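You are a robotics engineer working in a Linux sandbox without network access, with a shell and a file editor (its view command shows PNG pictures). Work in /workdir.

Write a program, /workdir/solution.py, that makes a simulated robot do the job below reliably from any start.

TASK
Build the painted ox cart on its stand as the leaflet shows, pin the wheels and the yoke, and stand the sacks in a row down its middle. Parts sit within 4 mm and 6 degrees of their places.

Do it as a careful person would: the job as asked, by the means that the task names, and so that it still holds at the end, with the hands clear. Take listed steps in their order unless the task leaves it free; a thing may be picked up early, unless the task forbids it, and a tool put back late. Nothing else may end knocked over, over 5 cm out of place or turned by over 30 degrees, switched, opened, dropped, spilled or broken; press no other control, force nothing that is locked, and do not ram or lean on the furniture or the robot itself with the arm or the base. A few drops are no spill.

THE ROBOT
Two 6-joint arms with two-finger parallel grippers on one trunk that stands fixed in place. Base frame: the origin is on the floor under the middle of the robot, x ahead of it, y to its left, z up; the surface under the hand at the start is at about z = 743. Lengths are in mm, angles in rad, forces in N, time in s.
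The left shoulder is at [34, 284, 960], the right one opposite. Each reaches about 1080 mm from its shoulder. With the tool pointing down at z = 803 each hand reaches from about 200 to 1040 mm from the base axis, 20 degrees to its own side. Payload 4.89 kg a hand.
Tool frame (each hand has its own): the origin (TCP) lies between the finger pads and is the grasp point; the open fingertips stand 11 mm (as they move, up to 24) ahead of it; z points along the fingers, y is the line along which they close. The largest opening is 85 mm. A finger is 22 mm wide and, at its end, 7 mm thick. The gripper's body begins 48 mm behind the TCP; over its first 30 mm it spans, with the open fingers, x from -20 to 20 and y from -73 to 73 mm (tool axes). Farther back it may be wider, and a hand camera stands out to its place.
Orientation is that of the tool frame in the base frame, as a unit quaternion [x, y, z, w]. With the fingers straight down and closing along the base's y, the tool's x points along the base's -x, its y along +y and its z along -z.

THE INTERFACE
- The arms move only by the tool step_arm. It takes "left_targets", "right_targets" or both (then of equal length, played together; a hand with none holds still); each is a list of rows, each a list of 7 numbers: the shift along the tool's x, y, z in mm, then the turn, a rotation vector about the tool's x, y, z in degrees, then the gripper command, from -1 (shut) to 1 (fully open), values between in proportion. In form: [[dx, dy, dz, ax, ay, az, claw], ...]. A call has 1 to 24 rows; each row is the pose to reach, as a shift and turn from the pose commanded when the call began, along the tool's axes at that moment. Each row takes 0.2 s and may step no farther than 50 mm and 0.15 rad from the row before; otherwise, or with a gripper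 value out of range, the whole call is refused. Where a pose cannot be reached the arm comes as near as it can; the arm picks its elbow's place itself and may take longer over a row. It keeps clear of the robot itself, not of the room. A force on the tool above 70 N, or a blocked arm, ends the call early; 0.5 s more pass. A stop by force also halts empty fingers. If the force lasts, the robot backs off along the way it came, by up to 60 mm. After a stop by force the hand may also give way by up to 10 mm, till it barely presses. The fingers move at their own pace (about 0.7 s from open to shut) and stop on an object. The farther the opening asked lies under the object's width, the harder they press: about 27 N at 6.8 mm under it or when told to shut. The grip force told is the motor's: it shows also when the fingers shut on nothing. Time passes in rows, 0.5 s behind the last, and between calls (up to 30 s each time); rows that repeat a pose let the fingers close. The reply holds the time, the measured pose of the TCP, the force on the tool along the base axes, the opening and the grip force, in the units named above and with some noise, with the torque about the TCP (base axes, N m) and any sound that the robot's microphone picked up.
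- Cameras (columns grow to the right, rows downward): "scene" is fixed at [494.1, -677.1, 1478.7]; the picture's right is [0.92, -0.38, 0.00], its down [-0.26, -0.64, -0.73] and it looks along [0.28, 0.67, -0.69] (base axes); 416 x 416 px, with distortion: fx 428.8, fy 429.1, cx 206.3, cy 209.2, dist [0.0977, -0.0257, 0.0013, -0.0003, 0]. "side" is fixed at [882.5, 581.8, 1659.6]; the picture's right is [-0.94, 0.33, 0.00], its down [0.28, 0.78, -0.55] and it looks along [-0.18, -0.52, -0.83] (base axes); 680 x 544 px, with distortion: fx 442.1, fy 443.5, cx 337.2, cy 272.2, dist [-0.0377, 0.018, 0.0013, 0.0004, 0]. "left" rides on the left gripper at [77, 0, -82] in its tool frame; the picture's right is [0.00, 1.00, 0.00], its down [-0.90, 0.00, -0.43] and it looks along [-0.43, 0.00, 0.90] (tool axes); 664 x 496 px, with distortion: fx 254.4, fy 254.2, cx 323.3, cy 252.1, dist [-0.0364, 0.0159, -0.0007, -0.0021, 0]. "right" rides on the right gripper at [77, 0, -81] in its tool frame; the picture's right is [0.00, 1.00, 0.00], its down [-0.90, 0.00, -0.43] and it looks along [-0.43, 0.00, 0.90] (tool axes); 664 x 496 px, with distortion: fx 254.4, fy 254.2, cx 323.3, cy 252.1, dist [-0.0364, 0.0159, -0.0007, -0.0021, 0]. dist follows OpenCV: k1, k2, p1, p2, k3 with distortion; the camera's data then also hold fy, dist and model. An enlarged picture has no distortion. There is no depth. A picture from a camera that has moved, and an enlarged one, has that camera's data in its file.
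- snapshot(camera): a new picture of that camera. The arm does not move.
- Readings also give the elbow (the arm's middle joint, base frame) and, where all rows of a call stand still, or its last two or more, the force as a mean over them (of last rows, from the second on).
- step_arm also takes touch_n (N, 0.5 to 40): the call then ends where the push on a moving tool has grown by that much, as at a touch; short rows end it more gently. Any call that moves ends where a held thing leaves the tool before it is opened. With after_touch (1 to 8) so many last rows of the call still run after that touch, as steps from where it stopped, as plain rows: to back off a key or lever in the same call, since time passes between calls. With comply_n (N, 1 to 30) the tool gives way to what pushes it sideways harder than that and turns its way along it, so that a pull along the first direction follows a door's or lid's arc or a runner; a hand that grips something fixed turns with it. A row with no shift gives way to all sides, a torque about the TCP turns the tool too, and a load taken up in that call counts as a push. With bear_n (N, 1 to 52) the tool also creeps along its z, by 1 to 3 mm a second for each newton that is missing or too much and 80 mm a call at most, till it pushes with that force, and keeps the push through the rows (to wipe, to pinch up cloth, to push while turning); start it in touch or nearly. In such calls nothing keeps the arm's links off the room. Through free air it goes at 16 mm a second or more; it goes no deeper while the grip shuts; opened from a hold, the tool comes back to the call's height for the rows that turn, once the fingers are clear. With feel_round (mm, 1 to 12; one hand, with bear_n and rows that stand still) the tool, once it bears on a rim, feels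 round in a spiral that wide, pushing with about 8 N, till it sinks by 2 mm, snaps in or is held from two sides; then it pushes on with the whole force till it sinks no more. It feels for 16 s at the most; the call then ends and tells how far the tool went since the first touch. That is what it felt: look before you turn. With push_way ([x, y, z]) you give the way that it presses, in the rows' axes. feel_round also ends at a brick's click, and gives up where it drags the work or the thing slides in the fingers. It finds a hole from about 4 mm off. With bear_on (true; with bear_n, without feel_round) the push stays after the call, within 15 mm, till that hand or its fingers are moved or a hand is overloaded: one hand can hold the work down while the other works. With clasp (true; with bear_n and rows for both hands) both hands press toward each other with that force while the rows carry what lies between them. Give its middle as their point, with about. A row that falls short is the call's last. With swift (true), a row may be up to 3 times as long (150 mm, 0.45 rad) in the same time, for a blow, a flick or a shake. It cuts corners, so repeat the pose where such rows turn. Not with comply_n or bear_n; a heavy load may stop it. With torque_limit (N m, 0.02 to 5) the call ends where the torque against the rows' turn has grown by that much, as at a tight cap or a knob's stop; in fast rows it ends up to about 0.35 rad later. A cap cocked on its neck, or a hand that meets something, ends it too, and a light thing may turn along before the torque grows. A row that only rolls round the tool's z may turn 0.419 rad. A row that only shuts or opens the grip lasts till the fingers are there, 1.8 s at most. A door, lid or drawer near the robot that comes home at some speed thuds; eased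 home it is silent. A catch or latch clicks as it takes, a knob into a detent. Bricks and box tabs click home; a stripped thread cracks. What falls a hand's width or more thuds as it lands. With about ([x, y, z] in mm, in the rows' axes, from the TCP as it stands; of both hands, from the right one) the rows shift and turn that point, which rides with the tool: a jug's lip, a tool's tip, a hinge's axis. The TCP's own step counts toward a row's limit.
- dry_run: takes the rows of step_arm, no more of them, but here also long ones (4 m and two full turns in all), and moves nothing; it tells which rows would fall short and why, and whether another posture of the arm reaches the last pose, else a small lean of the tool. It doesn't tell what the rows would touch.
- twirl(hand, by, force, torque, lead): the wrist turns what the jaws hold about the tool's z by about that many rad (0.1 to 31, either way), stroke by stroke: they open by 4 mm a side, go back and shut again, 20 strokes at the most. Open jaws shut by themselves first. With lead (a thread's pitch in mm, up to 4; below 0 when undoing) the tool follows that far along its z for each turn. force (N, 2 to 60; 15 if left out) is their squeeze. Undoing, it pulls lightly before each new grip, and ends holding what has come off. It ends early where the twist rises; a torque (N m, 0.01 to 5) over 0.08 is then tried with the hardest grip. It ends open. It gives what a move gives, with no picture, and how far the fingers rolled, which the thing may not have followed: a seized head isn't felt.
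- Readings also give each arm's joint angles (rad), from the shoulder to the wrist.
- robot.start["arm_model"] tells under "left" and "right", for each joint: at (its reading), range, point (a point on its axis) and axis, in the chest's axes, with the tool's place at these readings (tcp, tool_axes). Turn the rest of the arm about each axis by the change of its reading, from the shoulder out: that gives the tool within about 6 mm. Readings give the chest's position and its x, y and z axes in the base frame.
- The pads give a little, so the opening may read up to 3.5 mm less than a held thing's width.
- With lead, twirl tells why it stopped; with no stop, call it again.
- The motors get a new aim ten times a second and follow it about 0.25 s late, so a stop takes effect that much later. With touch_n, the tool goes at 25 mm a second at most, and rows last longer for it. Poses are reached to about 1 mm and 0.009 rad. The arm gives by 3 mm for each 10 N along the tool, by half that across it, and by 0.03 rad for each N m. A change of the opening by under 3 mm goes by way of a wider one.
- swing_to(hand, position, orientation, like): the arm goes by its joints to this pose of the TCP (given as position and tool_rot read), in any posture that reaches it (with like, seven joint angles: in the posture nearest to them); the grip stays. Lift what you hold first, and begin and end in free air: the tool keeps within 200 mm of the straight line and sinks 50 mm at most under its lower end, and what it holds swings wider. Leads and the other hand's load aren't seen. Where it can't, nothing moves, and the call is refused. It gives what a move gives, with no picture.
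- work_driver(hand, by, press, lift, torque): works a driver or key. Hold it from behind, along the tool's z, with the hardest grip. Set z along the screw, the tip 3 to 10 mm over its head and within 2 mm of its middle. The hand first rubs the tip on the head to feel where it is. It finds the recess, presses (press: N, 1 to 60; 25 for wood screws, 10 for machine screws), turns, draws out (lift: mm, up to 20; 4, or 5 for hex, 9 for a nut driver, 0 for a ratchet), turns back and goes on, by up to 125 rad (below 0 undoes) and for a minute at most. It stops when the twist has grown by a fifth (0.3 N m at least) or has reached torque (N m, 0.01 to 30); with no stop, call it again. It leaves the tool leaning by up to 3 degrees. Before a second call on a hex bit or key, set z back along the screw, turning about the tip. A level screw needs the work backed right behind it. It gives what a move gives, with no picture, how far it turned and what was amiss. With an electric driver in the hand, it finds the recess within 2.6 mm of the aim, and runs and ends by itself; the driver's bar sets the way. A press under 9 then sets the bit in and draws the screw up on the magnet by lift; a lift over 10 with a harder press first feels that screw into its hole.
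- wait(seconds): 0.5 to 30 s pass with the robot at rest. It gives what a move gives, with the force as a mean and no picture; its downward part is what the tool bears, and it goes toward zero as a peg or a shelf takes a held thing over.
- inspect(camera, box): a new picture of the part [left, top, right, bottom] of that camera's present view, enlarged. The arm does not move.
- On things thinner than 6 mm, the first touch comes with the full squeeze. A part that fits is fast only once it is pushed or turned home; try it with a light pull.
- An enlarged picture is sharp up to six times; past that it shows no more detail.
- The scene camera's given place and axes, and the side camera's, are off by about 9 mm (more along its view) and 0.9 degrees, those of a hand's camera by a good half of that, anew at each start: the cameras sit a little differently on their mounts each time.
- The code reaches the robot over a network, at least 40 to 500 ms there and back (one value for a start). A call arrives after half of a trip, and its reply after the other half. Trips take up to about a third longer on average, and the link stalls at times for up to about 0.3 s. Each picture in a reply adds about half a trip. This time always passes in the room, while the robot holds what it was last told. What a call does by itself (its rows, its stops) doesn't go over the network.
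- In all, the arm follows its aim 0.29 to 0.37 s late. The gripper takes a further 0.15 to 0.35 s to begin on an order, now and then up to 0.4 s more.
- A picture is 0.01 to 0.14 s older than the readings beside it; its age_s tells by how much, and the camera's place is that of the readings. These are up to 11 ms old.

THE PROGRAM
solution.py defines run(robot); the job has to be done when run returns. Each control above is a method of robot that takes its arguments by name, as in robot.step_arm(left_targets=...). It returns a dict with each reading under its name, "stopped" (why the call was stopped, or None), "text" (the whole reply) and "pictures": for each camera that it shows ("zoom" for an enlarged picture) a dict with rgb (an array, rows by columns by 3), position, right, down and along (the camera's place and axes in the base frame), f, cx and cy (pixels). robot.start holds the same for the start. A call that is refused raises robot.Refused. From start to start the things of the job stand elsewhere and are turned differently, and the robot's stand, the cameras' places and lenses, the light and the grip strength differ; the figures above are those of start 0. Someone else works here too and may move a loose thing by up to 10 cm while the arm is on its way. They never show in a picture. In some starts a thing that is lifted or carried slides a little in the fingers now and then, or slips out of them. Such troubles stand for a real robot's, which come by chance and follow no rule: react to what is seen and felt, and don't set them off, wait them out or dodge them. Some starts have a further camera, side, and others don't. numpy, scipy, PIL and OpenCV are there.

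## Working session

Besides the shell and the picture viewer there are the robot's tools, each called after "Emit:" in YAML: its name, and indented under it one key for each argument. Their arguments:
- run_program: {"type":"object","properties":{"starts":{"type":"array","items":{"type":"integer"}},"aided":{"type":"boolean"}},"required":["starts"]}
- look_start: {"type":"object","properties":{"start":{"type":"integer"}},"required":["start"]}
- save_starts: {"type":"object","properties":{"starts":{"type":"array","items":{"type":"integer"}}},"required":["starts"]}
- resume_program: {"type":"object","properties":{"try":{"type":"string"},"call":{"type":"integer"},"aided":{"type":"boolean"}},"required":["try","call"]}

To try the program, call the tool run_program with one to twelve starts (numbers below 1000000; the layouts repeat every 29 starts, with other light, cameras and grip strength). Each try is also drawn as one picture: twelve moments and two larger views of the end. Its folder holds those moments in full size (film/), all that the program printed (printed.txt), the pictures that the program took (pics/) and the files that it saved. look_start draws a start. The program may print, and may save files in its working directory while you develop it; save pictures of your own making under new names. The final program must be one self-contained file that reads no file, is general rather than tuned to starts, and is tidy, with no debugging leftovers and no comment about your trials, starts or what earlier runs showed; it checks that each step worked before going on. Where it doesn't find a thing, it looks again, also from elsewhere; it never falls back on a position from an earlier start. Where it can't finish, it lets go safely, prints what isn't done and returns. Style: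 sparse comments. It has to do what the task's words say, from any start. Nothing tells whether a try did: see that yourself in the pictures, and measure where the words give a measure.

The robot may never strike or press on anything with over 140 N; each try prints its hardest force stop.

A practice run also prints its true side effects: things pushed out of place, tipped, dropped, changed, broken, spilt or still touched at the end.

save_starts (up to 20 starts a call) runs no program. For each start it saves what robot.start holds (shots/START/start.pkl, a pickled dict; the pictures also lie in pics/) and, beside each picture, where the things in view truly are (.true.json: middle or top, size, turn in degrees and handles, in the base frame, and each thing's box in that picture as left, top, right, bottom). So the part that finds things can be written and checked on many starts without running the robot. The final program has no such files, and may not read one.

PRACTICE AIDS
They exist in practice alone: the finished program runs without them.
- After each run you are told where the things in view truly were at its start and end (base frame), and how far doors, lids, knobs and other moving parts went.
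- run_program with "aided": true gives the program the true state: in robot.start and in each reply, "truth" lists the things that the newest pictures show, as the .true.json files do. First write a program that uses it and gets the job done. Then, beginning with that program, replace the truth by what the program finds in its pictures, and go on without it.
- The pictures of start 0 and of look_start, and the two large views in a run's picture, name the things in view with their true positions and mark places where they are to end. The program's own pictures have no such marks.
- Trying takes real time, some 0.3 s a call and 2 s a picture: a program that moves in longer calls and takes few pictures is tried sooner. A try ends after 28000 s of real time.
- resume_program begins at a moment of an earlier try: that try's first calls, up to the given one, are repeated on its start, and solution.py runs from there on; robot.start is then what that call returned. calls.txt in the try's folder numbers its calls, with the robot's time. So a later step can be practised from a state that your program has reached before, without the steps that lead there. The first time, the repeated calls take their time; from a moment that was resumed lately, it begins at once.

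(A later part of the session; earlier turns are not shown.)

```bash
cd /workdir && cat src/i_build.py
```

```text
# ---------------------------------------------------------------- handling the parts

IN_HAND = (3, 0.8, 3, 1.2, 5, 1.2)
IN_SLOT = (0.7, 0.7, 0.2, 1, 1, 2)
ON_TABLE = (4, 4, 0.3, 0.5, 0.5, 6)
IN_SEAT = (0.3, 0.3, 0.1, 0.4, 0.4, 1.5)
LEANING = (2, 2, 0.7, 1.5, 1.5, 3)
ANY_WAY = (3, 3, 3, 4, 4, 4)
SEEN = 0.42


def spun_like(kind, T, model):
    """T, turned as the kind allows to be most like the model."""
    if not kind.round:
        return min((T @ S for S in kind.same), key=lambda option: apart(option, model)[1])
    R = T[:3, :3].T @ model[:3, :3]
    return T @ turn('z', np.degrees(np.arctan2(R[1, 0] - R[0, 1], R[0, 0] + R[1, 1])))


def bounds(thing):
    return apply(thing.at, thing.kind.corners)


def lies_flat(part):
    return any(angle(part.at[2, :3], rest[2, :3]) < 4 for rest in part.kind.rests) or part.kind.round and abs(part.at[2, 2]) < 0.07


def pad_middle(arm):
    return (finger_reach(arm.grasp.width) - 8) * UP


def mouths(seat):
    """Where the part's feet enter its seat."""
    out, travel = way_out(seat)
    return apply(seat.at, seat.kind.feet) + out * travel


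def rims(seat):
    ring = np.c_[circle(12, 6), np.full(6, 2.0)] @ seat.at[:3, :3].T
    return (mouths(seat)[:, None] + ring).reshape(-1, 3)


class Hands(Cell):
    """Takes parts and puts them into their seats."""

    def __init__(self, robot):
        super().__init__(robot)
        self.doubts = []

    def seat_of(self, part):
        """The seat in which the part sits, if any."""
        for seat in self.seats:
            if seat.kind is part.kind and part.parent is self.stand:
                off, turned = part.kind.apart(part.at, seat.at)
                if off < 3.2 and turned < (12 if part.kind is PIN else 5):
                    return seat
        return None

    def doubt(self, thing, why):
        if thing not in self.doubts:
            self.doubts.append(thing)
        return Mishap(why)

    def sight(self, arm, part):
        """Measures a part that lies before the open hand."""
        views, holder = [self.look(arm, bounds(part), 25)], part.parent
        before = part.at
        if holder:
            self.fit(views, [holder, *self.riders(holder)], [holder.play((3, 3, 0.01, 0.01, 0.01, 1))], (6, 3, 1.5))
        spread = SLIDING if part is self.stand else IN_SLOT if holder else ON_TABLE if lies_flat(part) else LEANING
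        tried, start = [], part.local
        for k, spin in enumerate(turns(4 if part.kind is STAKE else 1)):
            part.local = start @ spin
            support, = self.fit(views, [part], [part.play(spread)], FINE[1:] if holder else (6, *FINE))
            tried.append((support + 0.04 * (k == 0), part.local))
        support, part.local = max(tried, key=by_cost)
        note('sight', part.kind.name, [t[0] for t in tried], untwist(inv(before) @ part.at))  #dev
        if support < SEEN:
            part.local = start
            raise self.doubt(part, f'the {part.kind.name} is not where it was')
        if part.kind.apart(before, part.at)[1] > 25:
            raise self.doubt(part, f'the {part.kind.name} is turned another way')

    def find_in_hand(self, arm, views, watchers):
        """Measures how the held part lies in the fingers, between which it may have slid or turned."""
        part, pads = arm.held, pose(pad_middle(arm))
        tried = []
        for (x, z), a in itertools.product(((0, 0), (0, 8), (8, 0), (-8, 0)), (0, 15, -15, 35, -35)):
            part.local = pads @ shift(x, 0, z) @ turn('y', a) @ inv(pads) @ arm.hold
            unknowns = [part.play(IN_HAND, apply(inv(part.local), pads[:3, 3]))] + [each.play() for each in watchers[1:]]
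            support, = self.fit(views, [part], unknowns, (7, *FINE))
            tried.append((support + 0.08 * (not tried), part.local))
            if tried[0][0] > 0.76:
                break
        support, local = max(tried, key=by_cost)
        note('in hand', len(tried), support, untwist(local @ arm.grasp.settled))  #dev
        part.local = spun_like(part.kind, local, arm.hold) if support > SEEN else arm.hold
        return support > SEEN

    def keep_hold(self, arm):
        """Takes the measured lie of the held part as the one to go by, if it has slid; true if so."""
        slid = np.any(np.array(arm.held.kind.apart(arm.hold, arm.held.local)) > (2.5, 4))
        if slid:
            arm.hold = arm.held.local
        return slid

    def come_to(self, part, arm, grasp, stance):
        """Brings the open hand before a part that lies, and gives the pose in which to grip it."""
        seat = part.at @ stance.spin
        grip = seat @ grasp.T
        self.make_way(arm, [grip, grip @ shift(z=-BACK), arm.raised(grip, 60)])
        arm.opening = min(grasp.span + 2 * stance.gap, OPEN)
        self.go(arm, grip @ shift(z=-BACK))
        self.sight(arm, part)
        return spun_like(part.kind, part.at, seat) @ grasp.T

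    def seize(self, part, arm, grasp, grip):
        """Closes the open hand on a part."""
        opening = arm.opening
        try:
            arm.line(grip @ shift(z=-48))
            if arm.run([grip @ shift(z=-d) for d in (42, 36, 30, 24, 18, 13, 9, 6, 4, 2, 1, 0)], comply_n=30, touch_n=5):
                note('touch on the way in', untwist(inv(grip) @ arm.at), arm.force)  #dev
                if apart(arm.at, grip)[0] > 3:
                    raise self.doubt(part, f'the hand met something on its way to the {part.kind.name}')
                arm.line(moved(arm.at, 1.5 * UP))
            arm.grip(0)
            note('grip', arm.width, untwist(inv(grip) @ arm.at), arm.force)  #dev
            if not max(grasp.width - 5, 2) < arm.width < grasp.span + 2.5:
                raise self.doubt(part, f'the grip on the {part.kind.name} is wrong')
        except Mishap:
            self.missed[arm, grasp] += 1
            self.release(arm, opening)
            raise

    def release(self, arm, opening):
        arm.grip(min(opening, OPEN))
        arm.line(arm.at @ shift(z=-BACK))

    def pick(self, part, plan):
        arm, grasp = plan.arm, plan.grasp
        grip = self.come_to(part, arm, grasp, plan.take)
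        self.seize(part, arm, grasp, grip)
        out, travel = way_out(part)
        hover = moved(arm.at, out * (travel + HOVER))
        lie, low = (part.local, part.parent), lowest(carry(part.at, part.kind.balls))
        arm.take_up(part, grasp, grip)
        sag = max(low - lowest(carry(part.at, part.kind.balls)), 0)
        if arm.line(hover, 5, touch_n=15) or arm.line(arm.raised(hover, RISE + sag), touch_n=15):
            (part.local, part.parent), arm.held = lie, None
            self.missed[arm, grasp] += 1
            arm.line(grip, 5, touch_n=5)
            self.release(arm, grasp.span + 2 * plan.take.gap)
            raise self.doubt(part, f'the {part.kind.name} is stuck')

    def drag(self, part, arm, touch, way):
        """Draws a part along its support, with the shut fingertips pressed on it."""
        above = moved(touch, 8 * UP)
        self.make_way(arm, [touch, moved(touch, way), above @ shift(z=-BACK)])
        arm.opening = 0
        self.go(arm, above @ shift(z=-BACK))
        self.doubts.append(part)
        try:
            if not arm.line(above, 5, touch_n=4):
                arm.line(moved(touch, -6 * UP), 1.5, touch_n=2)
                start = arm.at
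                arm.line(moved(start, way), 4, bear_n=4, push_way=[float(k) for k in -start[2, :3]])
                note('drag', way, (arm.at - start)[:3, 3], arm.force)  #dev
                part.hand_to(None)
                part.local = moved(part.local, way)
        finally:
            arm.line(moved(arm.at, (above - arm.at)[2, 3] * UP))
            self.release(arm, 0)

    def hand_over(self, giver, meeting):
        """Passes the held part to the other hand."""
        part, taker, grasp = giver.held, self.other(giver), meeting.grasp
        goal = meeting.place @ inv(part.local)
        self.make_way(giver, [goal])
        self.go(giver, goal)
        taker.opening = min(grasp.span + 2 * GAPS[0], OPEN)
        self.go(taker, part.at @ meeting.stance.spin @ grasp.T @ shift(z=-BACK))
        if not self.find_in_hand(giver, [self.look(arm, bounds(part), 25) for arm in (giver, taker)], [giver, taker]):
            raise Mishap(f'the {part.kind.name} is not seen in the hand')
        self.keep_hold(giver)
        grip = part.at @ meeting.stance.spin @ grasp.T
        if hands_gap(giver.at, giver.grasp.span, grip, grasp.span) < 2.5 or any(taker.joints(T) is None for T in approach(grip)):
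            raise Mishap(f'the {part.kind.name} has turned in the hand')
        self.seize(part, taker, grasp, grip)
        giver.held = None
        taker.take_up(part, grasp, grip)
        self.release(giver, giver.grasp.span + 2 * GAPS[0])
        self.park(giver)

    def guides(self, seat):
        """The parts on the cart that take the feet of the part for this seat, with their own seats."""
        return [(t, self.seat_of(t)) for t in self.riders(seat.parent)
                if self.seat_of(t) and depth_in(t.blocks(), mouths(seat)).min() < 1]

    def walls(self, seat):
        """The parts that hide the cart's bed round this seat, and so have to tell where the cart is."""
        return [t for t in self.riders(seat.parent) if seat.kind is SACK and t.kind in (STAKE, GATE, SIDE)]

    def gauge(self, arm, seat, watchers, reaches=FINE):
        """Measures the held part against its seat, in the pictures of these arms."""
        part, stand = arm.held, self.stand
        P = np.concatenate([bounds(part), rims(seat)])
        guides, walls = [guide for guide, _ in self.guides(seat)], self.walls(seat)
        views = [self.look(each, P, 55 if walls else 14) for each in watchers]
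        before = {thing: thing.local for thing in [stand, *guides]}

        def measure():
            for thing, local in before.items():
                thing.local = local
            unknowns = [part.play(IN_HAND, apply(inv(part.local), pad_middle(arm))), stand.play(SLIDING, apply(inv(stand.at), P.mean(0)))]
            unknowns += [each.play() for each in watchers] + [guide.play(IN_SEAT, np.zeros(3)) for guide in guides]
            return self.fit(views, [part, stand, *guides, *walls], unknowns, reaches)

        part.local = arm.hold
        support = measure()
        if support[0] < 0.68 and len(views) > 1:
            self.find_in_hand(arm, views, watchers)
            support = measure()
        part.local = spun_like(part.kind, part.local, arm.hold)
        note('gauge', len(views), support, 'in hand', untwist(part.local @ arm.grasp.T), 'holder', untwist(inv(before[stand]) @ stand.local)[[0, 1, 5]])  #dev
        if np.mean(sorted(support[1:])[-3:]) < SEEN:
            stand.local, part.local = before[stand], arm.hold
            raise self.doubt(stand, 'the stand is not where it was')
        if support[0] < SEEN:
            part.local = arm.hold
            raise Mishap(f'the {part.kind.name} is not seen in the hand')
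        return self.keep_hold(arm)

    def entry(self, seat):
        """The seat's pose, shifted as its guides are."""
        P, local = mouths(seat), []
        for guide, place in self.guides(seat):
            p = P[depth_in(guide.blocks(), P).argmin()]
            q = apply(guide.at @ inv(spun_like(guide.kind, place.at, guide.at)), p)
            local.append(apply(inv(seat.at), [p, q]))
        if not local:
            return seat.at
        p, q = np.array(local).swapaxes(0, 1)
        slope = np.diff(q[:, 1] - p[:, 1])[0] / np.diff(p[:, 0])[0] if len(p) == 2 else 0
        return seat.at @ shift(*(q - p).mean(0)[:2]) @ turn('z', np.degrees(slope))

    def hold_stance(self, arm, seat):
        stance = Planner(self, arm.held).put(arm, arm.present_grasp(), seat)
        if not np.isfinite(stance.cost):
            raise Mishap(f'the {seat.kind.name} cannot be put there as it is held')
        return stance

    def watch(self, arm, seat, path):
        """Brings the other arm to where it sees what this one's own camera can't tell."""
        P = rims(seat)
        eyes = [(path[1] @ NOMINAL_MOUNT)[:3, 3]]
        if len(seat.kind.feet) > 1:
            eyes = [P.mean(0) + 200 * seat.at[:3, k] for k in (0, 0, 2)]
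        watcher = self.view_from([self.other(arm)], P, without=[arm.held], beside=path, across=eyes)
        return [watcher] if watcher else []

    def lay(self, arm, spot):
        """Sets the held part down on the table, by feel."""
        part, stance = arm.held, self.hold_stance(arm, spot)
        goal = spot.at @ stance.spin @ inv(part.local)
        above = arm.raised(goal, RISE + part.kind.radius / 2)
        self.make_way(arm, [above, goal, goal @ shift(z=-BACK)])
        self.go(arm, above)
        if not arm.line(moved(goal, 10 * UP), 5, touch_n=4):
            arm.line(moved(goal, -3 * UP), 2, touch_n=4)
        self.let_loose(arm, arm.grasp.span + 2 * stance.gap)
        part.local = spot.at @ stance.spin

    def let_loose(self, arm, opening):
        part, arm.held = arm.held, None
        part.hand_to(None)
        self.doubts.append(part)
        self.release(arm, opening)

    def mount(self, arm, seat):
        """Slides the held part into its seat and lets go."""
        part = arm.held
        out, travel = way_out(seat)
        aim = lambda height, probe=SAME: moved(self.entry(seat), out * height) @ probe @ stance.spin @ inv(part.local)
        for _ in range(3):
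            stance = self.hold_stance(arm, seat)
            path = [arm.raised(aim(travel + HOVER), RISE), aim(travel + HOVER), aim(0), aim(0) @ shift(z=-BACK)]
            self.make_way(arm, path)
            self.go(arm, path[0])
            watchers = [arm] + self.watch(arm, seat, path)
            if not self.gauge(arm, seat, watchers, (7, *FINE)):
                break
        try:
            self.insert(arm, seat, aim, stance.drop, watchers)
        except Mishap:
            if arm.width > 2:
                height = (arm.at - aim(0))[:3, 3] @ out
                arm.line(moved(arm.at, out * max(travel + HOVER - height, 0)))
                arm.line(arm.raised(arm.at, RISE))
            raise
        arm.held = None
        part.local, part.parent = seat.local @ stance.spin, self.stand
        self.release(arm, arm.grasp.span + 2 * stance.gap)
        self.confirm(part, seat, watchers)

    def insert(self, arm, seat, aim, drop, watchers):
        part = arm.held
        out, travel = way_out(seat)
        lever, end = 2 * np.abs(part.kind.feet[:, 0]).max(), drop or -1.2
        left = lambda: (arm.at - aim(0))[:3, 3] @ out
        if arm.line(aim(travel + HOVER), 5, touch_n=5):
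            raise Mishap(f'the {part.kind.name} met something on its way')
        for attempt in range(9):
            probe = SAME
            if attempt in (0, 1, 5):
                self.gauge(arm, seat, watchers)
            else:
                x, a, b = self.chance.normal(size=3) * (0.35 + 0.05 * attempt)
                probe = shift(x, (a + b) / 2 if lever else a) @ turn('z', np.degrees((a - b) / lever) if lever else 0)
            hover = aim(travel + HOVER, probe)
            arm.line(hover, 3)
            arm.settle(hover, apply(part.local, part.kind.feet.mean(0)))
            start = arm.at
            off = untwist(inv(hover @ part.local) @ start @ part.local)  #dev
            slow = np.arange(travel + HOVER - 1, max(travel - 5, end), -1.0)
            heights = [*slow, *np.linspace(slow[-1], end, int((slow[-1] - end) / 4) + 2)[1:]]
            touched = arm.run([moved(start, out * (h - travel - HOVER)) for h in heights], comply_n=30, touch_n=4)
            note('insert', attempt, 'off', off, 'short', left(), touched, 'then', untwist(inv(aim(left()) @ part.local) @ part.at), arm.force, arm.torque)  #dev
            for _ in range(2):
                if left() > drop + 1.5 and (not touched or left() < travel - 6):
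                    touched = arm.line(moved(arm.at, out * (end - left())), 2, touch_n=4, comply_n=2 if touched else 30)
                    note('push', left(), touched, arm.force)  #dev
            if left() < drop + 1.5:
                return
            arm.line(moved(arm.at, out * (travel + HOVER - left())), 5)
        raise Mishap(f'the {part.kind.name} does not go in')

    def confirm(self, part, seat, watchers):
        """Looks whether the part has stayed where it was put."""
        stand, walls = self.stand, self.walls(seat)
        views = [self.look(each, bounds(part), 55 if walls else 22) for each in watchers]
        unknowns = [part.play(ANY_WAY), stand.play(SLIDING, apply(inv(stand.at), part.centre))]
        support = self.fit(views, [part, stand, *walls], unknowns + [each.play() for each in watchers])
        part.local = spun_like(part.kind, part.local, seat.local)
        note('confirm', support, untwist(inv(spun_like(part.kind, seat.local, part.local)) @ part.local))  #dev
        if min(support[0], max(support[1:])) < SEEN or not self.seat_of(part):
            raise self.doubt(part, f'the {part.kind.name} does not sit right')
```

```bash
cd /workdir && cat src/j_run.py; cat devlog.py drops.py dev.py
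```

```text
# ---------------------------------------------------------------- the job

class Builder(Hands):

    def __init__(self, robot):
        super().__init__(robot)
        self.steps, self.sweeps, self.drawn = [], 1, np.zeros(3)

    def loose(self, kind):
        return [t for t in self.things if t.kind is kind and not self.seat_of(t)]

    def open_seats(self, seats):
        taken = [self.seat_of(t) for t in self.things]
        return [seat for seat in seats if seat not in taken]

    def views_round(self, centre, reach):
        P = fill([block(-reach, reach, -reach, reach, 0, 0, shift(*centre[:2], TABLE + 40))], reach / 2)
        return self.views_of(P, 3, ranges=(300, 380))

    def next_sweep(self):
        self.sweeps += 1
        return self.sweep(self.sweeps)

    def refind_holder(self, holder):
        """Finds the stand or a rack anew, with what it bears."""
        group = [holder, *self.riders(holder)]
        middle = apply(holder.at, holder.kind.mesh.middle)
        for wide in (False, True):
            views = self.next_sweep() if wide else self.views_round(middle, 180)
            start = holder.local
            self.fit(views, group, [holder.play((8, 8, 0.01, 0.01, 0.01, 3))], COARSE[1:])
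            if self.fit(views, group, [holder.play(SLIDING)], (4, 2, 1.5))[0] > 0.55:
                return
            holder.local = start
            members = [(t.kind, t.local) for t in group]
            everything, self.things = self.things, [t for t in self.things if t not in group]
            found = self.find_large(views, members, holder.centre - (150, 150, 20), holder.centre + (150, 150, 20))
            self.things = everything
            if found:
                holder.local = found[0].local
                if self.fit(views, group, [holder.play(SLIDING)], (4, 2, 1.5))[0] > 0.55:
                    return
                holder.local = start
        raise self.doubt(holder, f'the {holder.kind.name} is not found')

    def lodge(self, part):
        """Enters a part that was found, with the stand or a rack if it sticks in a seat or slot."""
        self.things.append(part)
        for home in self.homes(part.kind):
            out, travel = way_out(home)
            off = part.centre - home.centre
            if np.linalg.norm(np.cross(off, out)) < 8 and -4 < off @ out < travel and angle(part.at[:3, 2], home.at[:3, 2]) < 15:
                part.hand_to(home.parent)

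    def look_closely(self, guess):
        """Finds a part at or near the pose of guess, or gives None."""
        kind, views, reach = guess.kind, [], 30 + guess.kind.radius / 3
        for count in (2, 1):
            views = self.views_of(bounds(guess), count, 35, earlier=views)
            found = self.search(kind, views, guess.centre - reach, guess.centre + reach, guess=guess)
            note('close', kind.name, len(views), [(t.centre, t.at[:3, 2], kind.apart(t.at, guess.at)) for t in found])  #dev
            if found and np.all(np.array(kind.apart(found[0].at, guess.at)) < (6, 12)):
                break
        return found[0] if found else None

    def look_for(self, kind, centre):
        """Looks for a part round a point, and then all over the table."""
        for reach in (200, 0, 0):
            low, high = WORK_LOW - (60, 0, 0), WORK_HIGH + (100, 0, 160)
            if reach:
                low[:2], high[:2] = np.maximum(low, centre - reach)[:2], np.minimum(high, centre + reach)[:2]
            views = self.views_round(centre, reach) if reach else self.next_sweep()
            for guess in self.search(kind, views, low, high, 2, 0.3):
                found = self.look_closely(guess)
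                if found:
                    return found
        return None

    def examine(self, part):
        """Makes sure where a part is."""
        if part.parent is not None:
            self.refind_holder(part.parent)
            views, start = self.views_of(bounds(part), 2, 22, [part]), part.local
            support, = self.fit(views, [part], [part.play(ANY_WAY)], (6, *FINE))
            note('examine', part.kind.name, support, untwist(inv(start) @ part.local))  #dev
            if support > SEEN + 0.1:
                part.hand_to(None)
                self.things.remove(part)
                return self.lodge(part)
            part.local = start
        self.things.remove(part)
        found = self.look_closely(part) or self.look_for(part.kind, part.centre)
        note('looked for', part.kind.name, found and (found.centre, found.at[:3, 2], found.centre - part.centre))  #dev
        if found:
            self.lodge(found)

    def find_fallen(self, arm):
        """Looks for what has slipped out of the hand, and whether it has upset anything on the cart."""
        part, arm.held = arm.held, None
        self.things.remove(part)
        arm.grip(40)
        centre = part.centre
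        found = self.look_for(part.kind, centre)
        note('fallen', part.kind.name, centre, found and (found.centre, found.at[:3, 2], found.at[:3, 0]))  #dev
        if found:
            self.lodge(found)
        if depth_in(self.stand.blocks()[:2], (centre * (1, 1, 0) + self.stand.centre * UP)[None])[0] < part.kind.radius + 20:
            self.review()

    def clear_doubts(self):
        for arm in self.arms:
            if arm.held:
                arm.grip(0)
                if arm.width < 2:
                    self.find_fallen(arm)
            if arm.bumped:
                arm.bumped = False
                self.doubts += [t for t in self.things if t.kind in (STAND, RACK)]
            if arm.held and self.doubts and self.doubts != [arm.held]:
                self.park(arm)
        while self.doubts:
            thing = self.doubts.pop()
            if thing.kind in (STAND, RACK):
                self.refind_holder(thing)
            elif thing in self.things and thing.parent not in self.arms:
                self.examine(thing)

    def slide_stand(self, way):
        """Draws the stand along the table by its tongue."""
        stand, room = self.stand, self.room()
        ends = [Thing(STAND, moved(stand.at, d)) for d in (0 * way, way)]
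        options = []
        for arm, grasp in itertools.product(self.arms, STAND.grasps):
            here = best_stance(arm, room, grasp.T, grasp.span, ends[0])
            there = best_stance(arm, self.room(without=[stand, *self.riders(stand)]), grasp.T, grasp.span, ends[1])
            options.append((grasp.cost + here.cost + there.cost, arm, grasp, here))
        cost, arm, grasp, stance = min(options, key=by_cost)
        if not np.isfinite(cost):
            raise Mishap('the stand cannot be taken hold of')
        self.seize(stand, arm, grasp, self.come_to(stand, arm, grasp, stance))
        start = arm.at
        try:
            arm.line(moved(start, way), 2, touch_n=25)
            note('slid', untwist(inv(start) @ arm.at), arm.force, arm.torque)  #dev
        finally:
            gone = (arm.at - start)[:3, 3] * (1, 1, 0)
            stand.local, self.drawn = moved(stand.local, gone), self.drawn + gone
            self.doubts.append(stand)
            self.release(arm, grasp.span + 2 * stance.gap)

    def way_nearer(self, parts, seat, cost):
        """The least shift of the stand that makes the seat easy to reach, or None."""
        stand, home = self.stand, self.stand.local
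        others = [b for t in self.things if stand not in (t, t.parent) for b in t.blocks()]
        plate = fill(stand.blocks()[2:3], 7)
        tight = min(depth_in(others, plate).min() - 0.5, 5)
        best = (cost - 1.5, None)
        for far, side in itertools.product((15, 25, 35, 44, 60, 80), (0, 25, -25)):
            way = -far * turn('z', side)[:3, 0]
            if all(depth_in(others, plate + k * way).min() > tight for k in (0.25, 0.5, 0.75, 1)):
                stand.local = moved(home, way)
                cost = min(Planner(self, part).move(part, seat).cost for part in parts)
                best = min(best, (cost + far / 25 + 3 * (far > 45), way), key=by_cost)
        stand.local = home
        return best[1]

    def let_go(self, arm):
        """Lowers the held part onto a free place by feel, however it lies in the hand."""
        for p, yaw in itertools.product(Planner(self, arm.held).places, (0, 90, -90)):
            stops = self.way_to(arm, tool_down(p + 200 * UP, yaw))
            if stops:
                arm.follow(stops)
                arm.line(moved(arm.at, -175 * UP), 5, touch_n=4)
                return self.let_loose(arm, arm.width + 25)
        raise Mishap(f'there is no place to set the {arm.held.kind.name} down')

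    def carry_on(self, arm, seat):
        """Does the next thing with a held part; after repeated troubles it is grasped anew."""
        arm.troubles += 1
        step = NO_STEP
        if arm.held.kind is seat.kind and arm.troubles < 5:
            step = Planner(self, arm.held).onward(arm, arm.present_grasp(), seat, mount=arm.troubles < 3)
        note('onward', arm.name, arm.troubles, step.cost, step.seat and step.seat.centre, step.meeting and step.meeting.place[:3, 3])  #dev
        if step.meeting:
            self.hand_over(arm, step.meeting)
        elif step.seat is seat:
            self.mount(arm, seat)
        elif step.seat:
            self.lay(arm, step.seat)
        else:
            self.let_go(arm)

    def fetch(self, seat):
        """Picks up a part for the seat, and mounts it if that can be done in one grasp."""
        kind, parts = seat.kind, self.loose(seat.kind)
        if not parts:
            found = self.look_for(kind, self.stand.centre)
            if found is None:
                raise Mishap(f'no {kind.name} is found')
            return self.lodge(found)
        seats = [seat] + [other for other in self.open_seats(self.seats) if other.kind is kind and other is not seat]
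        planners = [Planner(self, part) for part in parts]
        planner = share_out(planners, seats)
        plan = planner.move(planner.part, seat)
        if kind in (GATE, SIDE) and plan.cost > 5 and planner.part.parent and not self.drawn.any():
            way = self.way_nearer(parts, seat, plan.cost)
            note('draw nearer', plan.cost, way)  #dev
            if way is not None:
                return self.slide_stand(way)
        if plan.cost > 13:
            for other in [planner] + planners:
                detour = other.detour(seat, 2 * plan.cost)
                if detour.arm:
                    planner, plan = other, detour
                    break
        part = planner.part
        if plan.arm is None or sum(self.missed.values()) > 2 and part.parent is None:
            self.missed.clear()
            dragging = planner.dragging()
            if dragging is None:
                raise self.doubt(part, f'no way is found to bring a {kind.name} to its place')
            return self.drag(part, *dragging)
        note('==', kind.name, plan.arm.name, plan.cost, plan.direct, part.centre, '->', seat.centre, 'z', (part.at @ plan.take.spin @ plan.grasp.T)[:3, 2], plan.take.gap, kind.grasps.index(plan.grasp))  #dev
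        self.pick(part, plan)
        if plan.direct:
            plan.arm.troubles += 1
            self.mount(plan.arm, seat)

    def fill(self, seat):
        fails = 0
        self.missed.clear()
        for _ in range(30):
            self.variety = min(1.5 * fails, 4)
            try:
                self.clear_doubts()
                if not self.open_seats([seat]) or fails > 12:
                    break
                holder = next((arm for arm in self.arms if arm.held), None)
                self.carry_on(holder, seat) if holder else self.fetch(seat)
            except Mishap as mishap:
                print(f'Trying again: {mishap}.')
                note('mishap')  #dev
                fails += 1
        return not self.open_seats([seat])

    def review(self):
        """Looks the cart over from all sides, and doubts what doesn't seem to sit right."""
        if not self.riders(self.stand):
            return
        P = np.concatenate([bounds(t) for t in self.riders(self.stand)])
        views = self.views_of(P, 4, 10, self.riders(self.stand), (280, 350))
        self.fit(views, [self.stand], [self.stand.play(SLIDING)], (4, 2, 1))
        for part in self.riders(self.stand):
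            start = part.local
            support, = self.fit(views, [part], [part.play((1.5, 1.5, 1.5, 2, 2, 2))], (3, 1.5, 1))
            note('review', part.kind.name, support, untwist(inv(start) @ part.local))  #dev
            if support < SEEN or not self.seat_of(part):
                self.doubts.append(part)
            part.local = start

    def build(self):
        self.survey()
        if self.unseen:
            raise Mishap('the stand, the racks or the leaflet are not found')
        note('survey', [(t.kind.name, t.centre) for t in self.things if t.parent is None])  #dev
        for name, kind, places in leaflet_steps():
            seats = sorted((Thing(kind, T, self.stand) for T in places), key=lambda seat: -seat.centre[0])
            self.steps += [(name, seat) for seat in seats]
        self.seats = [seat for _, seat in self.steps]
        self.doubts = self.loose(PIN)
        for _ in range(3):
            for seat in self.seats:
                if not self.fill(seat):
                    return
                if np.linalg.norm(self.drawn) > 46 and seat.kind is SIDE:
                    self.slide_stand(-self.drawn)
            self.review()
            self.clear_doubts()
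            if not self.open_seats(self.seats):
                return

    def finish(self):
        for arm in self.arms:
            try:
                if arm.held and arm.width > 2:
                    self.let_go(arm)
            except Mishap as mishap:
                print(f'Trouble: {mishap}.')
        for arm in self.arms + self.arms[:1]:
            self.park(arm)


def run(robot):
    builder = Builder(robot)
    try:
        builder.build()
    except (Mishap, robot.Refused) as trouble:
        print(f'Stopped: {trouble}.')
    builder.finish()
    undone = [name for name, seat in builder.steps if builder.open_seats([seat])]
    if undone or not builder.steps:
        print('Not done:', ', '.join(undone) or 'the whole cart')
    else:
        print('The cart is built, pinned and loaded.')
import pickle as _pk
_LOG=[None]
def _fmt(x):
    if isinstance(x,(float,np.floating)): return f'{x:.2f}'.rstrip('0').rstrip('.') if abs(x)<30 else f'{x:.0f}'
    if isinstance(x,(list,tuple,np.ndarray)): return '['+' '.join(map(_fmt,x))+']'
    return str(x)
def note(*a):
    L=_LOG[0];line=f'{L.n} {L.t:.0f}s '+' '.join(map(_fmt,a))
    if L.notes: L.notes.write(line+'\n');L.notes.flush()
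    else: print(line)
class _Log:
    def __init__(s,robot):
        s.r=robot;s.Refused=robot.Refused;s.start=robot.start;s.k=0;s.truth={};s.f=open('replies00.pkl','wb');s.notes=open('notes.txt','w');s.put('start',{},robot.start);s.n=0;s.t=0
    def put(s,name,kw,r):
        r=dict(r);r['pictures']={k:{a:(cv2.imencode('.png',b)[1] if a=='rgb' else b) for a,b in p.items()} for k,p in (r.get('pictures') or {}).items()}
        _pk.dump((name,kw,r),s.f);s.f.flush()
        if s.f.tell()>20e6: s.f.close();s.k+=1;s.f=open(f'replies{s.k:02d}.pkl','wb')
    def __getattr__(s,name):
        def call(**kw):
            r=getattr(s.r,name)(**kw);s.n+=1;s.t=r.get('time',s.t);s.put(name,kw,r)
            if r.get('pictures') and r.get('truth'):
                new=r['truth']['things'] if isinstance(r['truth'],dict) else r['truth'];s.truth={k:t for k,t in s.truth.items() if k[0]>s.n-16};s.truth.update({(s.n,i):t for i,t in enumerate(new)})
            if r.get('stopped') and 'as much as was asked' not in r['stopped']: note('STOP',r['stopped'])
            return r
        return call
_run=run
def run(robot):
    _LOG[0]=_Log(robot)
    _run(_LOG[0])
_search=Cell.search
_NAMES={'stake':'stake','gate':'gate','side':'cart side','wheel':'wheel','pin':'pin','yoke':'yoke','sack':'sack'}
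def _s(self,kind,views,low,high,count=1,least=.55,guess=None):
    L=_LOG[0];r=_search(self,kind,views,low,high,count,least,guess)
    if L.notes and L.n>60:
        tr=[t for t in L.truth.values() if _NAMES[kind.name] in t['name']]
        D=dict(kind=kind.name,low=low,high=high,count=count,least=least,guess=guess and guess.at,found=[t.at for t in r],truth=tr,seats=[(s.kind.name,s.local) for s in self.seats],
          things=[(t.kind.name,t.at,t.parent in self.arms) for t in self.things],
          views=[dict(rgb=cv2.imencode('.png',v.rgb.astype(np.uint8))[1],f=v.f,centre=v.centre,size=v.size,pose=v.pose,white=v.camera.white,blockers=[(m.__dict__,T) for m,T in v.blockers],arm=[a.name for a in self.arms if a.camera is v.camera][0]) for v in views])
        _pk.dump(D,open(f'search_{L.n:04d}.pkl','wb'))
        for t in r[:1]:
            if tr:
                c=apply(t.at,kind.mesh.middle);b=min(tr,key=lambda u:np.linalg.norm(u['centre']-c));note('  truth',b['centre'],b['yaw'],b['tilt'],'off',c-b['centre'],'tilt',angle(t.at[:3,2],UP))
    return r
Cell.search=_s
# ---- dev harness: lets parts fall on purpose, to test the recovery
_H={'rng':None,'due':False,'done':[]}
_SHARE={'stake':.4,'gate':.6,'side':.5,'wheel':.6,'pin':.5,'yoke':.8,'sack':.5}
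_fill=Builder.fill
def _f(self,seat):
    if _H['rng'] is None: _H['rng']=np.random.default_rng(int(abs(self.robot.start['left_position'][0])*10))
    if seat in _H['done']: return True
    _H['done'].append(seat);_H['due']=_H['rng'].random()<_SHARE[seat.kind.name]
    if not _fill(self,seat): note('FAILED SEAT',seat.kind.name)
    return True
Builder.fill=_f
_follow=Arm.follow
def _fo(self,stops):
    if not(self.held and _H['due']): return _follow(self,stops)
    _H['due']=False
    qs=[q for a,b in zip(stops,stops[1:]) for q in self.between(a,b,24,6.5)];k=int(_H['rng'].uniform(0,1)*len(qs))+1
    poses=[self.tool(q) for q in (qs+qs[-1:]*4)[:k+3]]
    if len(poses)>12: self.run(poses[:-12]);poses=poses[-12:]
    o=self.at;claw=min(2*(self.width+22)/OPEN-1,1)
    rows=[[*map(float,untwist(inv(o)@T)),claw if i>=len(poses)-4 else -1] for i,T in enumerate(poses)]
    self.read(self.robot.step_arm(**{self.name+'_targets':rows}));note('DROP',self.held.kind.name,k,len(qs),self.held.centre)
    raise Mishap('dropped on purpose')
Arm.follow=_fo
import pickle,glob,json,sys,os,time
import numpy as np
np.set_printoptions(precision=2,suppress=True,linewidth=200)
def load(*names):
    g=sys._getframe(1).f_globals
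    for f in sorted(glob.glob('/workdir/src/*.py')):
        if not names or os.path.basename(f)[0] in names[0]: exec(compile(open(f).read(),f,'exec'),g)
class Cam:
    def __init__(s): s.error=np.eye(4); s.offset=np.eye(4); s.white=np.float32([1.04,1.02,.94])
def loadviews(D,g,cams=None):
    from PIL import Image
    cams=cams or {h:Cam() for h in('left','right')};V={}
    for d in pickle.load(open(D+'/log.pkl','rb')):
        d['rgb']=np.array(Image.open(D+'/'+d['name']+'.png')); V[d['name']]=g['View'](d,cams[d['cam']]); V[d['name']].read=d['read']
    return V,cams
def draw(g,view,things,name=None,solids=()):
    import cv2
    im=np.clip(view.rgb[...,::-1],0,255).astype(np.uint8).copy()
    for mesh,T in things:
        P,uv,n,c=g['outline'](view,mesh,T,[t for t in things if t[0] is not mesh or t[1] is not T]+list(solids),4.0)
        for p in uv: im[int(round(p[1])),int(round(p[0]))]=(255,255,0); cv2.circle(im,(int(p[0]*16),int(p[1]*16)),10,(255,255,0),-1,cv2.LINE_AA,4)
    if name: cv2.putText(im,name,(4,16),0,.55,(0,255,0),2)
    return np.pad(im,((0,max(0,496-im.shape[0])),(0,max(0,664-im.shape[1])),(0,0)))[:496,:664]
def sheet(I,cols=3,out='/tmp/a.png',scale=1):
    import cv2
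    I=[np.pad(im,((0,max(0,496-im.shape[0])),(0,max(0,664-im.shape[1])),(0,0)))[:496,:664] for im in I]
    while len(I)%cols: I.append(I[0]*0)
    im=np.vstack([np.hstack(I[i:i+cols]) for i in range(0,len(I),cols)])
    cv2.imwrite(out,im if scale==1 else cv2.resize(im,None,fx=scale,fy=scale,interpolation=cv2.INTER_AREA))
def shapefit(g,views,build,p0,free,reaches,cams=(),intr=False,say=True):
    """build(p)->list of (mesh,T); free: names"""
    p=dict(p0); from scipy.optimize import least_squares
    for reach in reaches:
        th=build(p);obs=[]
        for v in views:
            for k,(m,T) in enumerate(th):
                P,uv,n,c=g['outline'](v,m,T,th[:k]+th[k+1:],5.0)
                if not len(P): continue
                a,b=m.edges[:,0],m.edges[:,1];d=b-a
                t=np.clip(((P[:,None]-a)*d).sum(2)/np.maximum((d*d).sum(1),1e-9),0,1)
                i=np.linalg.norm(a+t[...,None]*d-P[:,None],axis=2).argmin(1);t=t[np.arange(len(P)),i]
                sc=v.f/np.median(np.linalg.norm(g['apply'](T,P)-v.pose[:3,3],axis=1));r=float(np.clip(reach*sc,1.3,60))
                o,w=g['find_edges'](v,uv,n,c,r);obs.append((v,k,i,t[:,None],n,(uv*n).sum(1)+o,np.sqrt(w),r))
        E0=[c.error.copy() for c in cams];n0=len(free)
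        def res(x,raw=False):
            q=dict(p);q.update({f:p[f]+x[j] for j,f in enumerate(free)});th=build(q)
            for j,c in enumerate(cams): c.error=E0[j]@g['twist'](x[n0+6*j:n0+6*j+6])
            out=[]
            for v,k,i,t,n,goal,w,r in obs:
                m,T=th[k];P=m.edges[i,0]*(1-t)+m.edges[i,1]*t
                e=(v.project(g['apply'](T,P))*n).sum(1)-goal
                out.append(e[w>.4] if raw else e*w/r)
            return out if raw else np.concatenate(out+[x*.05])
        s=least_squares(res,np.zeros(n0+6*len(cams)),loss='cauchy',f_scale=.3,diff_step=None,max_nfev=12)
        e=res(s.x,True);p.update({f:p[f]+s.x[j] for j,f in enumerate(free)})
    if say:
        print('median |res| px',np.median(np.abs(np.concatenate(e))).round(2),[float(np.median(np.abs(k)).round(2)) for k in e if len(k)][:40])
        print({f:round(float(p[f]),2) for f in free},[g['untwist'](c.error) for c in cams])
    return p
def replies(D,decode=True):
    import cv2
    out=[]
    for name in sorted(glob.glob(D+'/replies*.pkl')):
        f=open(name,'rb')
        while True:
            try: n,kw,r=pickle.load(f)
            except EOFError: break
            if decode:
                for p in r['pictures'].values(): p['rgb']=cv2.imdecode(p['rgb'],1)
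            out.append((n,kw,r))
    return out
class Replay:
    class Refused(Exception): pass
    class End(BaseException): pass
    def __init__(s,D,stop=10**9): s.log=replies(D);s.start=s.log[0][2];s.n=0;s.stop=stop
    def __getattr__(s,name):
        def call(**kw):
            s.n+=1
            if s.n>=min(len(s.log),s.stop): raise Replay.End('end of log')
            if s.log[s.n][0]!=name: raise Replay.End(f'call {s.n}: {name} but log has {s.log[s.n][0]}')
            return s.log[s.n][2]
        return call
def survey_views(D,g):
    L=replies(D)
    class R: start=L[0][2]
    A={h:g['Arm'](R,h) for h in('left','right')};V=[]
    for n,kw,r in L[1:]:
        if n=='step_arm':
            for a in A.values(): a.read(r)
        else:
            v=g['View'](list(r['pictures'].values())[0],A[kw['camera']].camera);v.blockers=[s for a in A.values() for s in a.solids()];V.append(v)
    return A,V
def truth_things(g,s):
    from alltruth import truth
    G=type('G',(),{k:staticmethod(v) if callable(v) else v for k,v in g.items() if not k.startswith('__')});tr=truth(s);N=lambda n:[t for t in tr if t['name']==n]
    t=N('cart stand')[0];st=G.Thing(G.STAND,G.pose(t['centre'])@G.turn('z',t['yaw']+90)@G.shift(55,0,60));out=[st]
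    for side in(1,-1):
        ga=max(N('cart gate'),key=lambda t:side*t['centre'][1])
        rack=G.Thing(G.RACK,G.pose((*ga['centre'][:2],775))@G.turn('z',ga['yaw']+90)@G.shift(-52))
        out+=[rack]+[G.Thing(k,T,rack) for k,T in G.rack_load(side)]
    out.append(G.Thing(G.LEAFLET,G.shift(990,0,743)))
    for t in N('ox yoke'): out.append(G.Thing(G.YOKE,G.pose((*t['centre'][:2],743))@G.turn('z',t['yaw'])))
    for t in N('little coffee sack')[:1]: out.append(G.Thing(G.SACK,G.pose((*t['centre'][:2],743))))
    for t in N('brass pin'): out.append(G.Thing(G.PIN,G.pose(np.add(t['centre'],(0,0,-.5*(t['tilt']<5))))@G.turn('z',t['yaw']-90)@G.turn('y',t['tilt']*(1 if t['tilt']>45 else -1))@G.shift(z=4.5)))
    return out
```

```bash
cd /workdir && cat rp.py ev.py summ.py ed.py mock.py; ls runs; df -h /workdir /tmp | cat; nproc; free -g
```

```text
"""rp.py RUN calls... : replay a run with its own solution.py; pickle the last fit made at each given call number -> /tmp/fits.pkl, draw -> /tmp/a.png"""
from dev import *; import cv2,copy
def replay(D,want,src=None,stop=None):
    code=open(src or D+'/solution.py').read();code=code[:code.index('import pickle as _pk')];g={'__name__':'sol'};exec(compile(code,'sol','exec'),g)
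    R=Replay(D,stop or max(want)+1);out={};g['note']=lambda *a:None;g['print']=lambda *a:None;f0=g['Cell'].fit
    def fit(self,views,things,unknowns,reaches=g['FINE']):
        before=[t.at for t in things];r=f0(self,views,things,unknowns,reaches)
        if R.n in want:
            out[R.n]=dict(views=[dict(rgb=v.rgb,f=v.f,centre=v.centre,size=v.size,pose=v.pose,white=v.camera.white,blockers=[(m.__dict__,T) for m,T in v.blockers],arm=[a.name for a in self.arms if a.camera is v.camera][0]) for v in views],
              things=[(t.kind.name,t.at) for t in things],before=before,others=[(t.kind.name,t.at) for t in self.things if t not in things],support=r,arms={a.name:a.at for a in self.arms})
        return r
    g['Cell'].fit=fit
    try: g['run'](R)
    except Replay.End as e: print(e,R.n)
    return out
def restore(g,rec):
    K={k.name:k for k in g.values() if isinstance(k,g['Kind'])};V=[]
    for d in rec['views']:
        v=g['View'].__new__(g['View']);v.rgb,v.f,v.centre,v.size,v.given=d['rgb'],d['f'],d['centre'],d['size'],d['pose'];v.camera=g['Camera']();v.camera.white=d['white'];v.maps={};v.blockers=[];v.arm=d['arm']
        for m,T in d['blockers']:
            M=g['Mesh']();M.__dict__.update(m);v.blockers.append((M,T))
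        V.append(v)
    return V,[g['Thing'](K[n],T) for n,T in rec['things']],[g['Thing'](K[n],T) for n,T in rec['others']]
def show(g,V,things,others,name=''):
    return [draw(g,v,[(t.kind.mesh,t.at) for t in things],f'{name} {v.arm}',[(t.kind.mesh,t.at) for t in others]) for v in V]
if __name__=='__main__':
    D=sys.argv[1];want=list(map(int,sys.argv[2:]));out=replay(D,want);pickle.dump(out,open('/tmp/fits.pkl','wb'));load();I=[]
    for n in out: I+=show(globals(),*restore(globals(),out[n]),str(n));print(n,np.round(out[n]['support'],2))
    sheet(I,2 if len(I) in(2,4) else 3,scale=1 if len(I)<5 else .8)
"""ev.py RUN a b : events, short"""
import sys,re
d=sys.argv[1];a,b=int(sys.argv[2]),int(sys.argv[3]);P=open(d+'/printed.txt').read().splitlines();k=0;last=None
pat=sys.argv[4] if len(sys.argv)>4 else 'DROP|fallen|FAILED|onward|==|drag|looked|STOP|touch|examine'
for l in open(d+'/notes.txt').read().splitlines():
    w=l.split();n=int(w[0])
    if w[2]=='mishap':
        l=f'{n} ! '+(P[k][14:100] if k<len(P) else '');k+=1
        if 'purpose' in l: continue
    elif not re.search(pat,l): continue
    else: l=w[0]+' '+' '.join(w[2:])
    if a<=n<=b:
        l=re.sub(r'(\d\.\d)\d',r'\1',l).replace('[[','[').replace(']]',']')
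        key=re.sub(r'[-\d. ]','',l)
        print(l[:135])
"""summ.py RUNPREFIX : short summary of each try"""
import sys,glob,re
for d in sorted(glob.glob(f'runs/{sys.argv[1]}*')):
    L=open(d+'/notes.txt').read().splitlines();P=[l for l in open(d+'/printed.txt').read().splitlines()];k=0
    print('##',d,L[-1].split()[:2],P[-1][:90] if P else '')
    cur='';hold=None
    for l in L:
        w=l.split()
        if w[2]=='==': cur=' '.join(w[3:6]);continue
        if w[2]=='mishap': print('  ',w[0],w[1],cur,'|',P[k][14:130] if k<len(P) else '?');k+=1
        elif w[2]=='insert' and w[3]!='0': print('  ',w[0],cur,'| insert',w[3],l[l.index('short'):l.index('then')])
        elif w[2]=='gauge':
            h=[float(x) for x in re.search(r'in hand \[(.*?)\]',l)[1].split()];s=re.search(r'\[(.*?)\]',l)[1]
            if hold!=cur and (max(map(abs,h[:3]))>2.6 or max(map(abs,h[3:]))>3 or float(s.split()[0])<.5 or w[3]=='1'): print('  ',w[0],cur,'| gauge',w[3],s,h);hold=cur
        elif w[2] in('looked','examine') and int(w[0])>45 or w[2] in('draw','slid','touch'): print('  ',l[:170])
        elif w[2]=='review':
            s=float(w[4]);v=[float(x) for x in re.search(r'\[(.*?)\]',l)[1].split()]
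            if s<.5 or max(map(abs,v[:3]))>2 or max(map(abs,v[3:5]))>3: print('  ',l[:150])
def sub(f,a,b,n=1):
    import glob
    f=glob.glob('/workdir/src/'+f+'_*.py')[0]
    s=open(f).read();assert s.count(a)>=1,(f,a);assert n!=1 or s.count(a)==1,(f,a,s.count(a));open(f,'w').write(s.replace(a,b))
"""kinematic mock: no pictures, perfect perception; exercises planning and control flow"""
from dev import *; load()
g=globals();VERB=os.environ.get('V')
def note(*a):
    if VERB or a[0] in('draw nearer','onward'): print('   ',*[np.round(x,1) if isinstance(x,(float,np.ndarray)) else x for x in a])
class Robot:
    class Refused(Exception): pass
    def __init__(s,n):
        s.start=pickle.load(open(f'shots/{n}/start.pkl','rb'));s.r={k:v for k,v in s.start.items() if k!='pictures'};s.t=0;s.w={};s.calls=0;s.pics=0
    def step_arm(s,**kw):
        h='left' if 'left_targets' in kw else 'right';rows=kw[h+'_targets'];T0=pose(s.r[h+'_position'],Rotation.from_quat(s.r[h+'_tool_rot']).as_matrix());prev=T0
        assert 1<=len(rows)<=24
        for r in rows:
            T=T0@twist(r[:6]);d,a=apart(prev,T);prev=T
            if d>50 or a>8.59: raise s.Refused(f'row {d} {a}')
            s.t+=max(.2,d/25 if 'touch_n' in kw else 0)
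            arm=B.arms[h=='right']
            if arm.joints(T,.06) is None: print('   unreachable row',h,T[:3,3],T[:3,2])
        s.t+=1;s.calls+=1;s.r[h+'_position']=T[:3,3];s.r[h+'_tool_rot']=Rotation.from_matrix(T[:3,:3]).as_quat();w=(rows[-1][6]+1)*42.5
        s.r[h+'_width']=w if w>0 else s.w[h]
        return dict(s.r)
    def wait(s,seconds): return dict(s.r)
class V:
    def __init__(s,arm): s.pose=arm.at@NOMINAL_MOUNT
def look(self,arm,P=None,margin=0): self.robot.pics+=1;self.robot.t+=.5;return V(arm)
def survey(self):
    self.sweep();self.things=truth_things(g,N);self.stand=self.things[0];self.unseen=[]
    if N in LF: [t for t in self.things if t.kind is LEAFLET][0].local=shift(*LF[N][:2],743)@turn('z',LF[N][2])
    for _ in range(2):
        self.things.append(Thing(SACK,pose(Planner(self,Thing(SACK)).places[-1])))
LF={0:(994,48,2),1:(1007,8,2),2:(1011,-108,1),3:(968,56,5),5:(953,-43,3),7:(1015,76,1),11:(998,112,5),12:(1004,-81,-1),20:(1014,-44,-2),21:(1016,-3,-1),18:(1015,0,0),26:(1015,0,0)}
Cell.look=look;Cell.survey=survey;Cell.fit=lambda self,views,things,*a:[.8]*len(things)
_ex=Builder.examine
def examine(self,part):
    self.search=lambda kind,*a,**k:[Thing(kind,kind.squared(part.at))];_ex(self,part)
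Builder.examine=examine
_sz=Hands.seize
def seize(self,part,arm,grasp,st): self.robot.w[arm.name]=grasp.width;self.robot.n=getattr(self.robot,'n',0)+1;_sz(self,part,arm,grasp,st)
Hands.seize=seize
_in=Builder.__init__
def init(self,r): global B;B=self;_in(self,r)
Builder.__init__=init
if __name__=='__main__':
  for N in map(int,sys.argv[1:]):
    R=Robot(N);t0=time.time();print(N,end=' ');run(R);print(f'   robot {R.t:.0f}s calls {R.calls} pics {R.pics} picks {R.n} cpu {time.time()-t0:.0f}s',flush=True)
003_start0
004_start0
005_start0
006_start0
007_start1
008_start0
009_start0
010_start0
010_start1
010_start11
010_start12
010_start2
010_start20
010_start21
010_start3
010_start5
010_start7
011_start0
012_start0
013_start1
013_start12
013_start5
013_start8
014_start2
014_start20
014_start21
014_start3
Filesystem      Size  Used Avail Use% Mounted on
/dev/vda        252G  4.8G   77G   6% /
/dev/vda        252G  4.8G   77G   6% /
2
               total        used        free      shared  buff/cache   available
Mem:               3           0           3           0           0           3
Swap:              0           0           0
```

```bash
cd /workdir && for d in runs/014_*; do echo $d; ls $d | grep -c search_; grep -E "sight (side|gate|sack)|in hand|not seen|gauge" $d/notes.txt | awk '{print}' | wc -l; done; grep -hE "sight (side|gate)" runs/014_*/notes.txt | head -40
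```

```text
runs/014_start2
113
66
runs/014_start20
200
54
runs/014_start21
175
378
runs/014_start3
81
78
263 660s sight gate [0.95] [-0.37 -0.73 -0 0.11 -0.02 0.26]
288 706s sight gate [0.9] [0.07 1.2 -0 0.04 -0.01 -0.13]
313 755s sight side [0.26] [0.55 0.36 0 0.3 0.07 2.35]
329 798s sight side [0.86] [0.48 0.02 0 0.19 -0.07 0.13]
425 1045s sight side [0.81] [0.36 0.87 -0 -0.05 -0.03 0.04]
467 1142s sight side [1.01] [0.23 0.68 0.23 0.24 -0.23 0.13]
504 1243s sight side [0.78] [-0.03 -0.06 -0.24 -0.02 -0.11 0.11]
248 676s sight gate [0.89] [0.15 0.88 -0 0.02 -0.02 0.16]
274 733s sight gate [0.32] [-0.82 0.44 -0 -0.02 0.06 0.16]
291 785s sight gate [0.86] [-0.52 -0.23 -0.02 0.02 -0.01 -0.07]
313 854s sight gate [0.99] [-0.17 -0.31 0.42 -0.72 0.1 0.86]
352 948s sight side [0.87] [0.93 -0.69 0 -0.06 0.07 -0.03]
377 1000s sight side [0.97] [0.23 1.07 0 -0.02 0.01 -0.07]
306 774s sight gate [0.88] [-0.17 1.18 -0 0.03 0.01 -0.16]
330 839s sight gate [0.67] [-0.12 -0.61 0.02 0.29 0.03 -0.34]
359 891s sight gate [0.63] [-1.03 -0.25 0 0.24 -0.04 -0.13]
381 943s sight side [0.7] [-0.34 1.14 -0 -0.06 0.04 -0.08]
488 1226s sight side [0.78] [0.61 2.03 -0 -0.09 0.06 0.55]
216 526s sight gate [0.77] [0.72 0.45 0 0.08 0.06 -0.04]
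253 648s sight gate [0.94] [0.1 0.11 -0 0.13 -0.05 0.32]
405 1055s sight side [0.26] [0.58 -0.08 -0 -0.23 -0.04 -0.27]
420 1095s sight side [0.86] [0.16 0.22 0.02 -0.08 0.02 0.01]
456 1153s sight side [0.86] [-0.08 0.15 0 0.01 0.05 0.05]
760 1984s sight side [0.51] [0.04 -0.02 -0.46 0.02 -0 0.21]
```

```bash
cd /workdir && ./py ev.py runs/014_start3 400 800 'gauge|in hand|==|sight|DROP|confirm' | head -60
```

```text
403 == side left 1.1 True [828 177 786] -> [841 0.8 888] z [0.2 -0 -0.9] 6 1
405 sight side [0.2] [0.5 -0.0 -0 -0.2 -0.0 -0.2]
405 ! the side is not where it was.
418 == side left 1.4 True [829 178 785] -> [841 0.8 888] z [0.2 -0.0 -0.9] 6 1
420 sight side [0.8] [0.1 0.2 0.0 -0.0 0.0 0.0]
429 in hand 20 0.6 [0.2 1.1 -0.2 -0.0 -0.3 0.2]
429 gauge 2 [0.5 0.9 0.8 0.8] in hand [0.0 1.3 -0.7 -0.2 -0.1 0.0] holder [0.5 0.4 0.0]
432 in hand 20 0.5 [-0 0.7 -0.2 0.6 -0.3 0.2]
432 gauge 2 [0.5 0.9 0.8 0.8] in hand [0.1 1.0 -0.4 1.0 -0.2 -0.0] holder [0.0 -0.0 0.0]
440 in hand 20 0.6 [0.1 1.0 -0.2 0.9 -0.4 0.4]
440 gauge 2 [0.5 0.9 0.8 0.7] in hand [0.1 1.3 -0.4 1.0 -0.3 0.1] holder [0.0 0.1 0.0]
454 confirm [0.5 0.8] [-0.7 -0.5 0.0 -0.6 -0.0 0.5]
454 == side right 0.9 True [865 -267 786] -> [839 -95 888] z [-0 -0 -1] 6 0
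456 sight side [0.8] [-0.0 0.1 0 0.0 0.0 0.0]
464 DROP side 4 11 [861 -156 934]
758 == side left 19.3 False [660 -137 762] -> [838 -95 888] z [-0 0.0 -1] 6 32
760 sight side [0.5] [0.0 -0.0 -0.4 0.0 -0 0.2]
774 in hand 20 0.4 [-1.2 0.2 -0.0 -0.7 0.1 -0.2]
774 ! the side is not seen in the hand.
782 in hand 20 0.3 [-0.8 -0.1 0.2 -0.4 0.5 0.8]
782 ! the side is not seen in the hand.
790 in hand 20 0.4 [-0.6 0.2 -0.1 -1.1 0.3 -0.0]
```

```bash
cd /workdir && time ./py rp.py runs/014_start3 405 429 774 2>&1 | tail -5
```

```text
end of log 775
405 [0.22]
429 [0.57 0.91 0.86 0.87]
774 [0.13]
real	4m17.634s
user	4m13.874s
sys	0m0.910s
```

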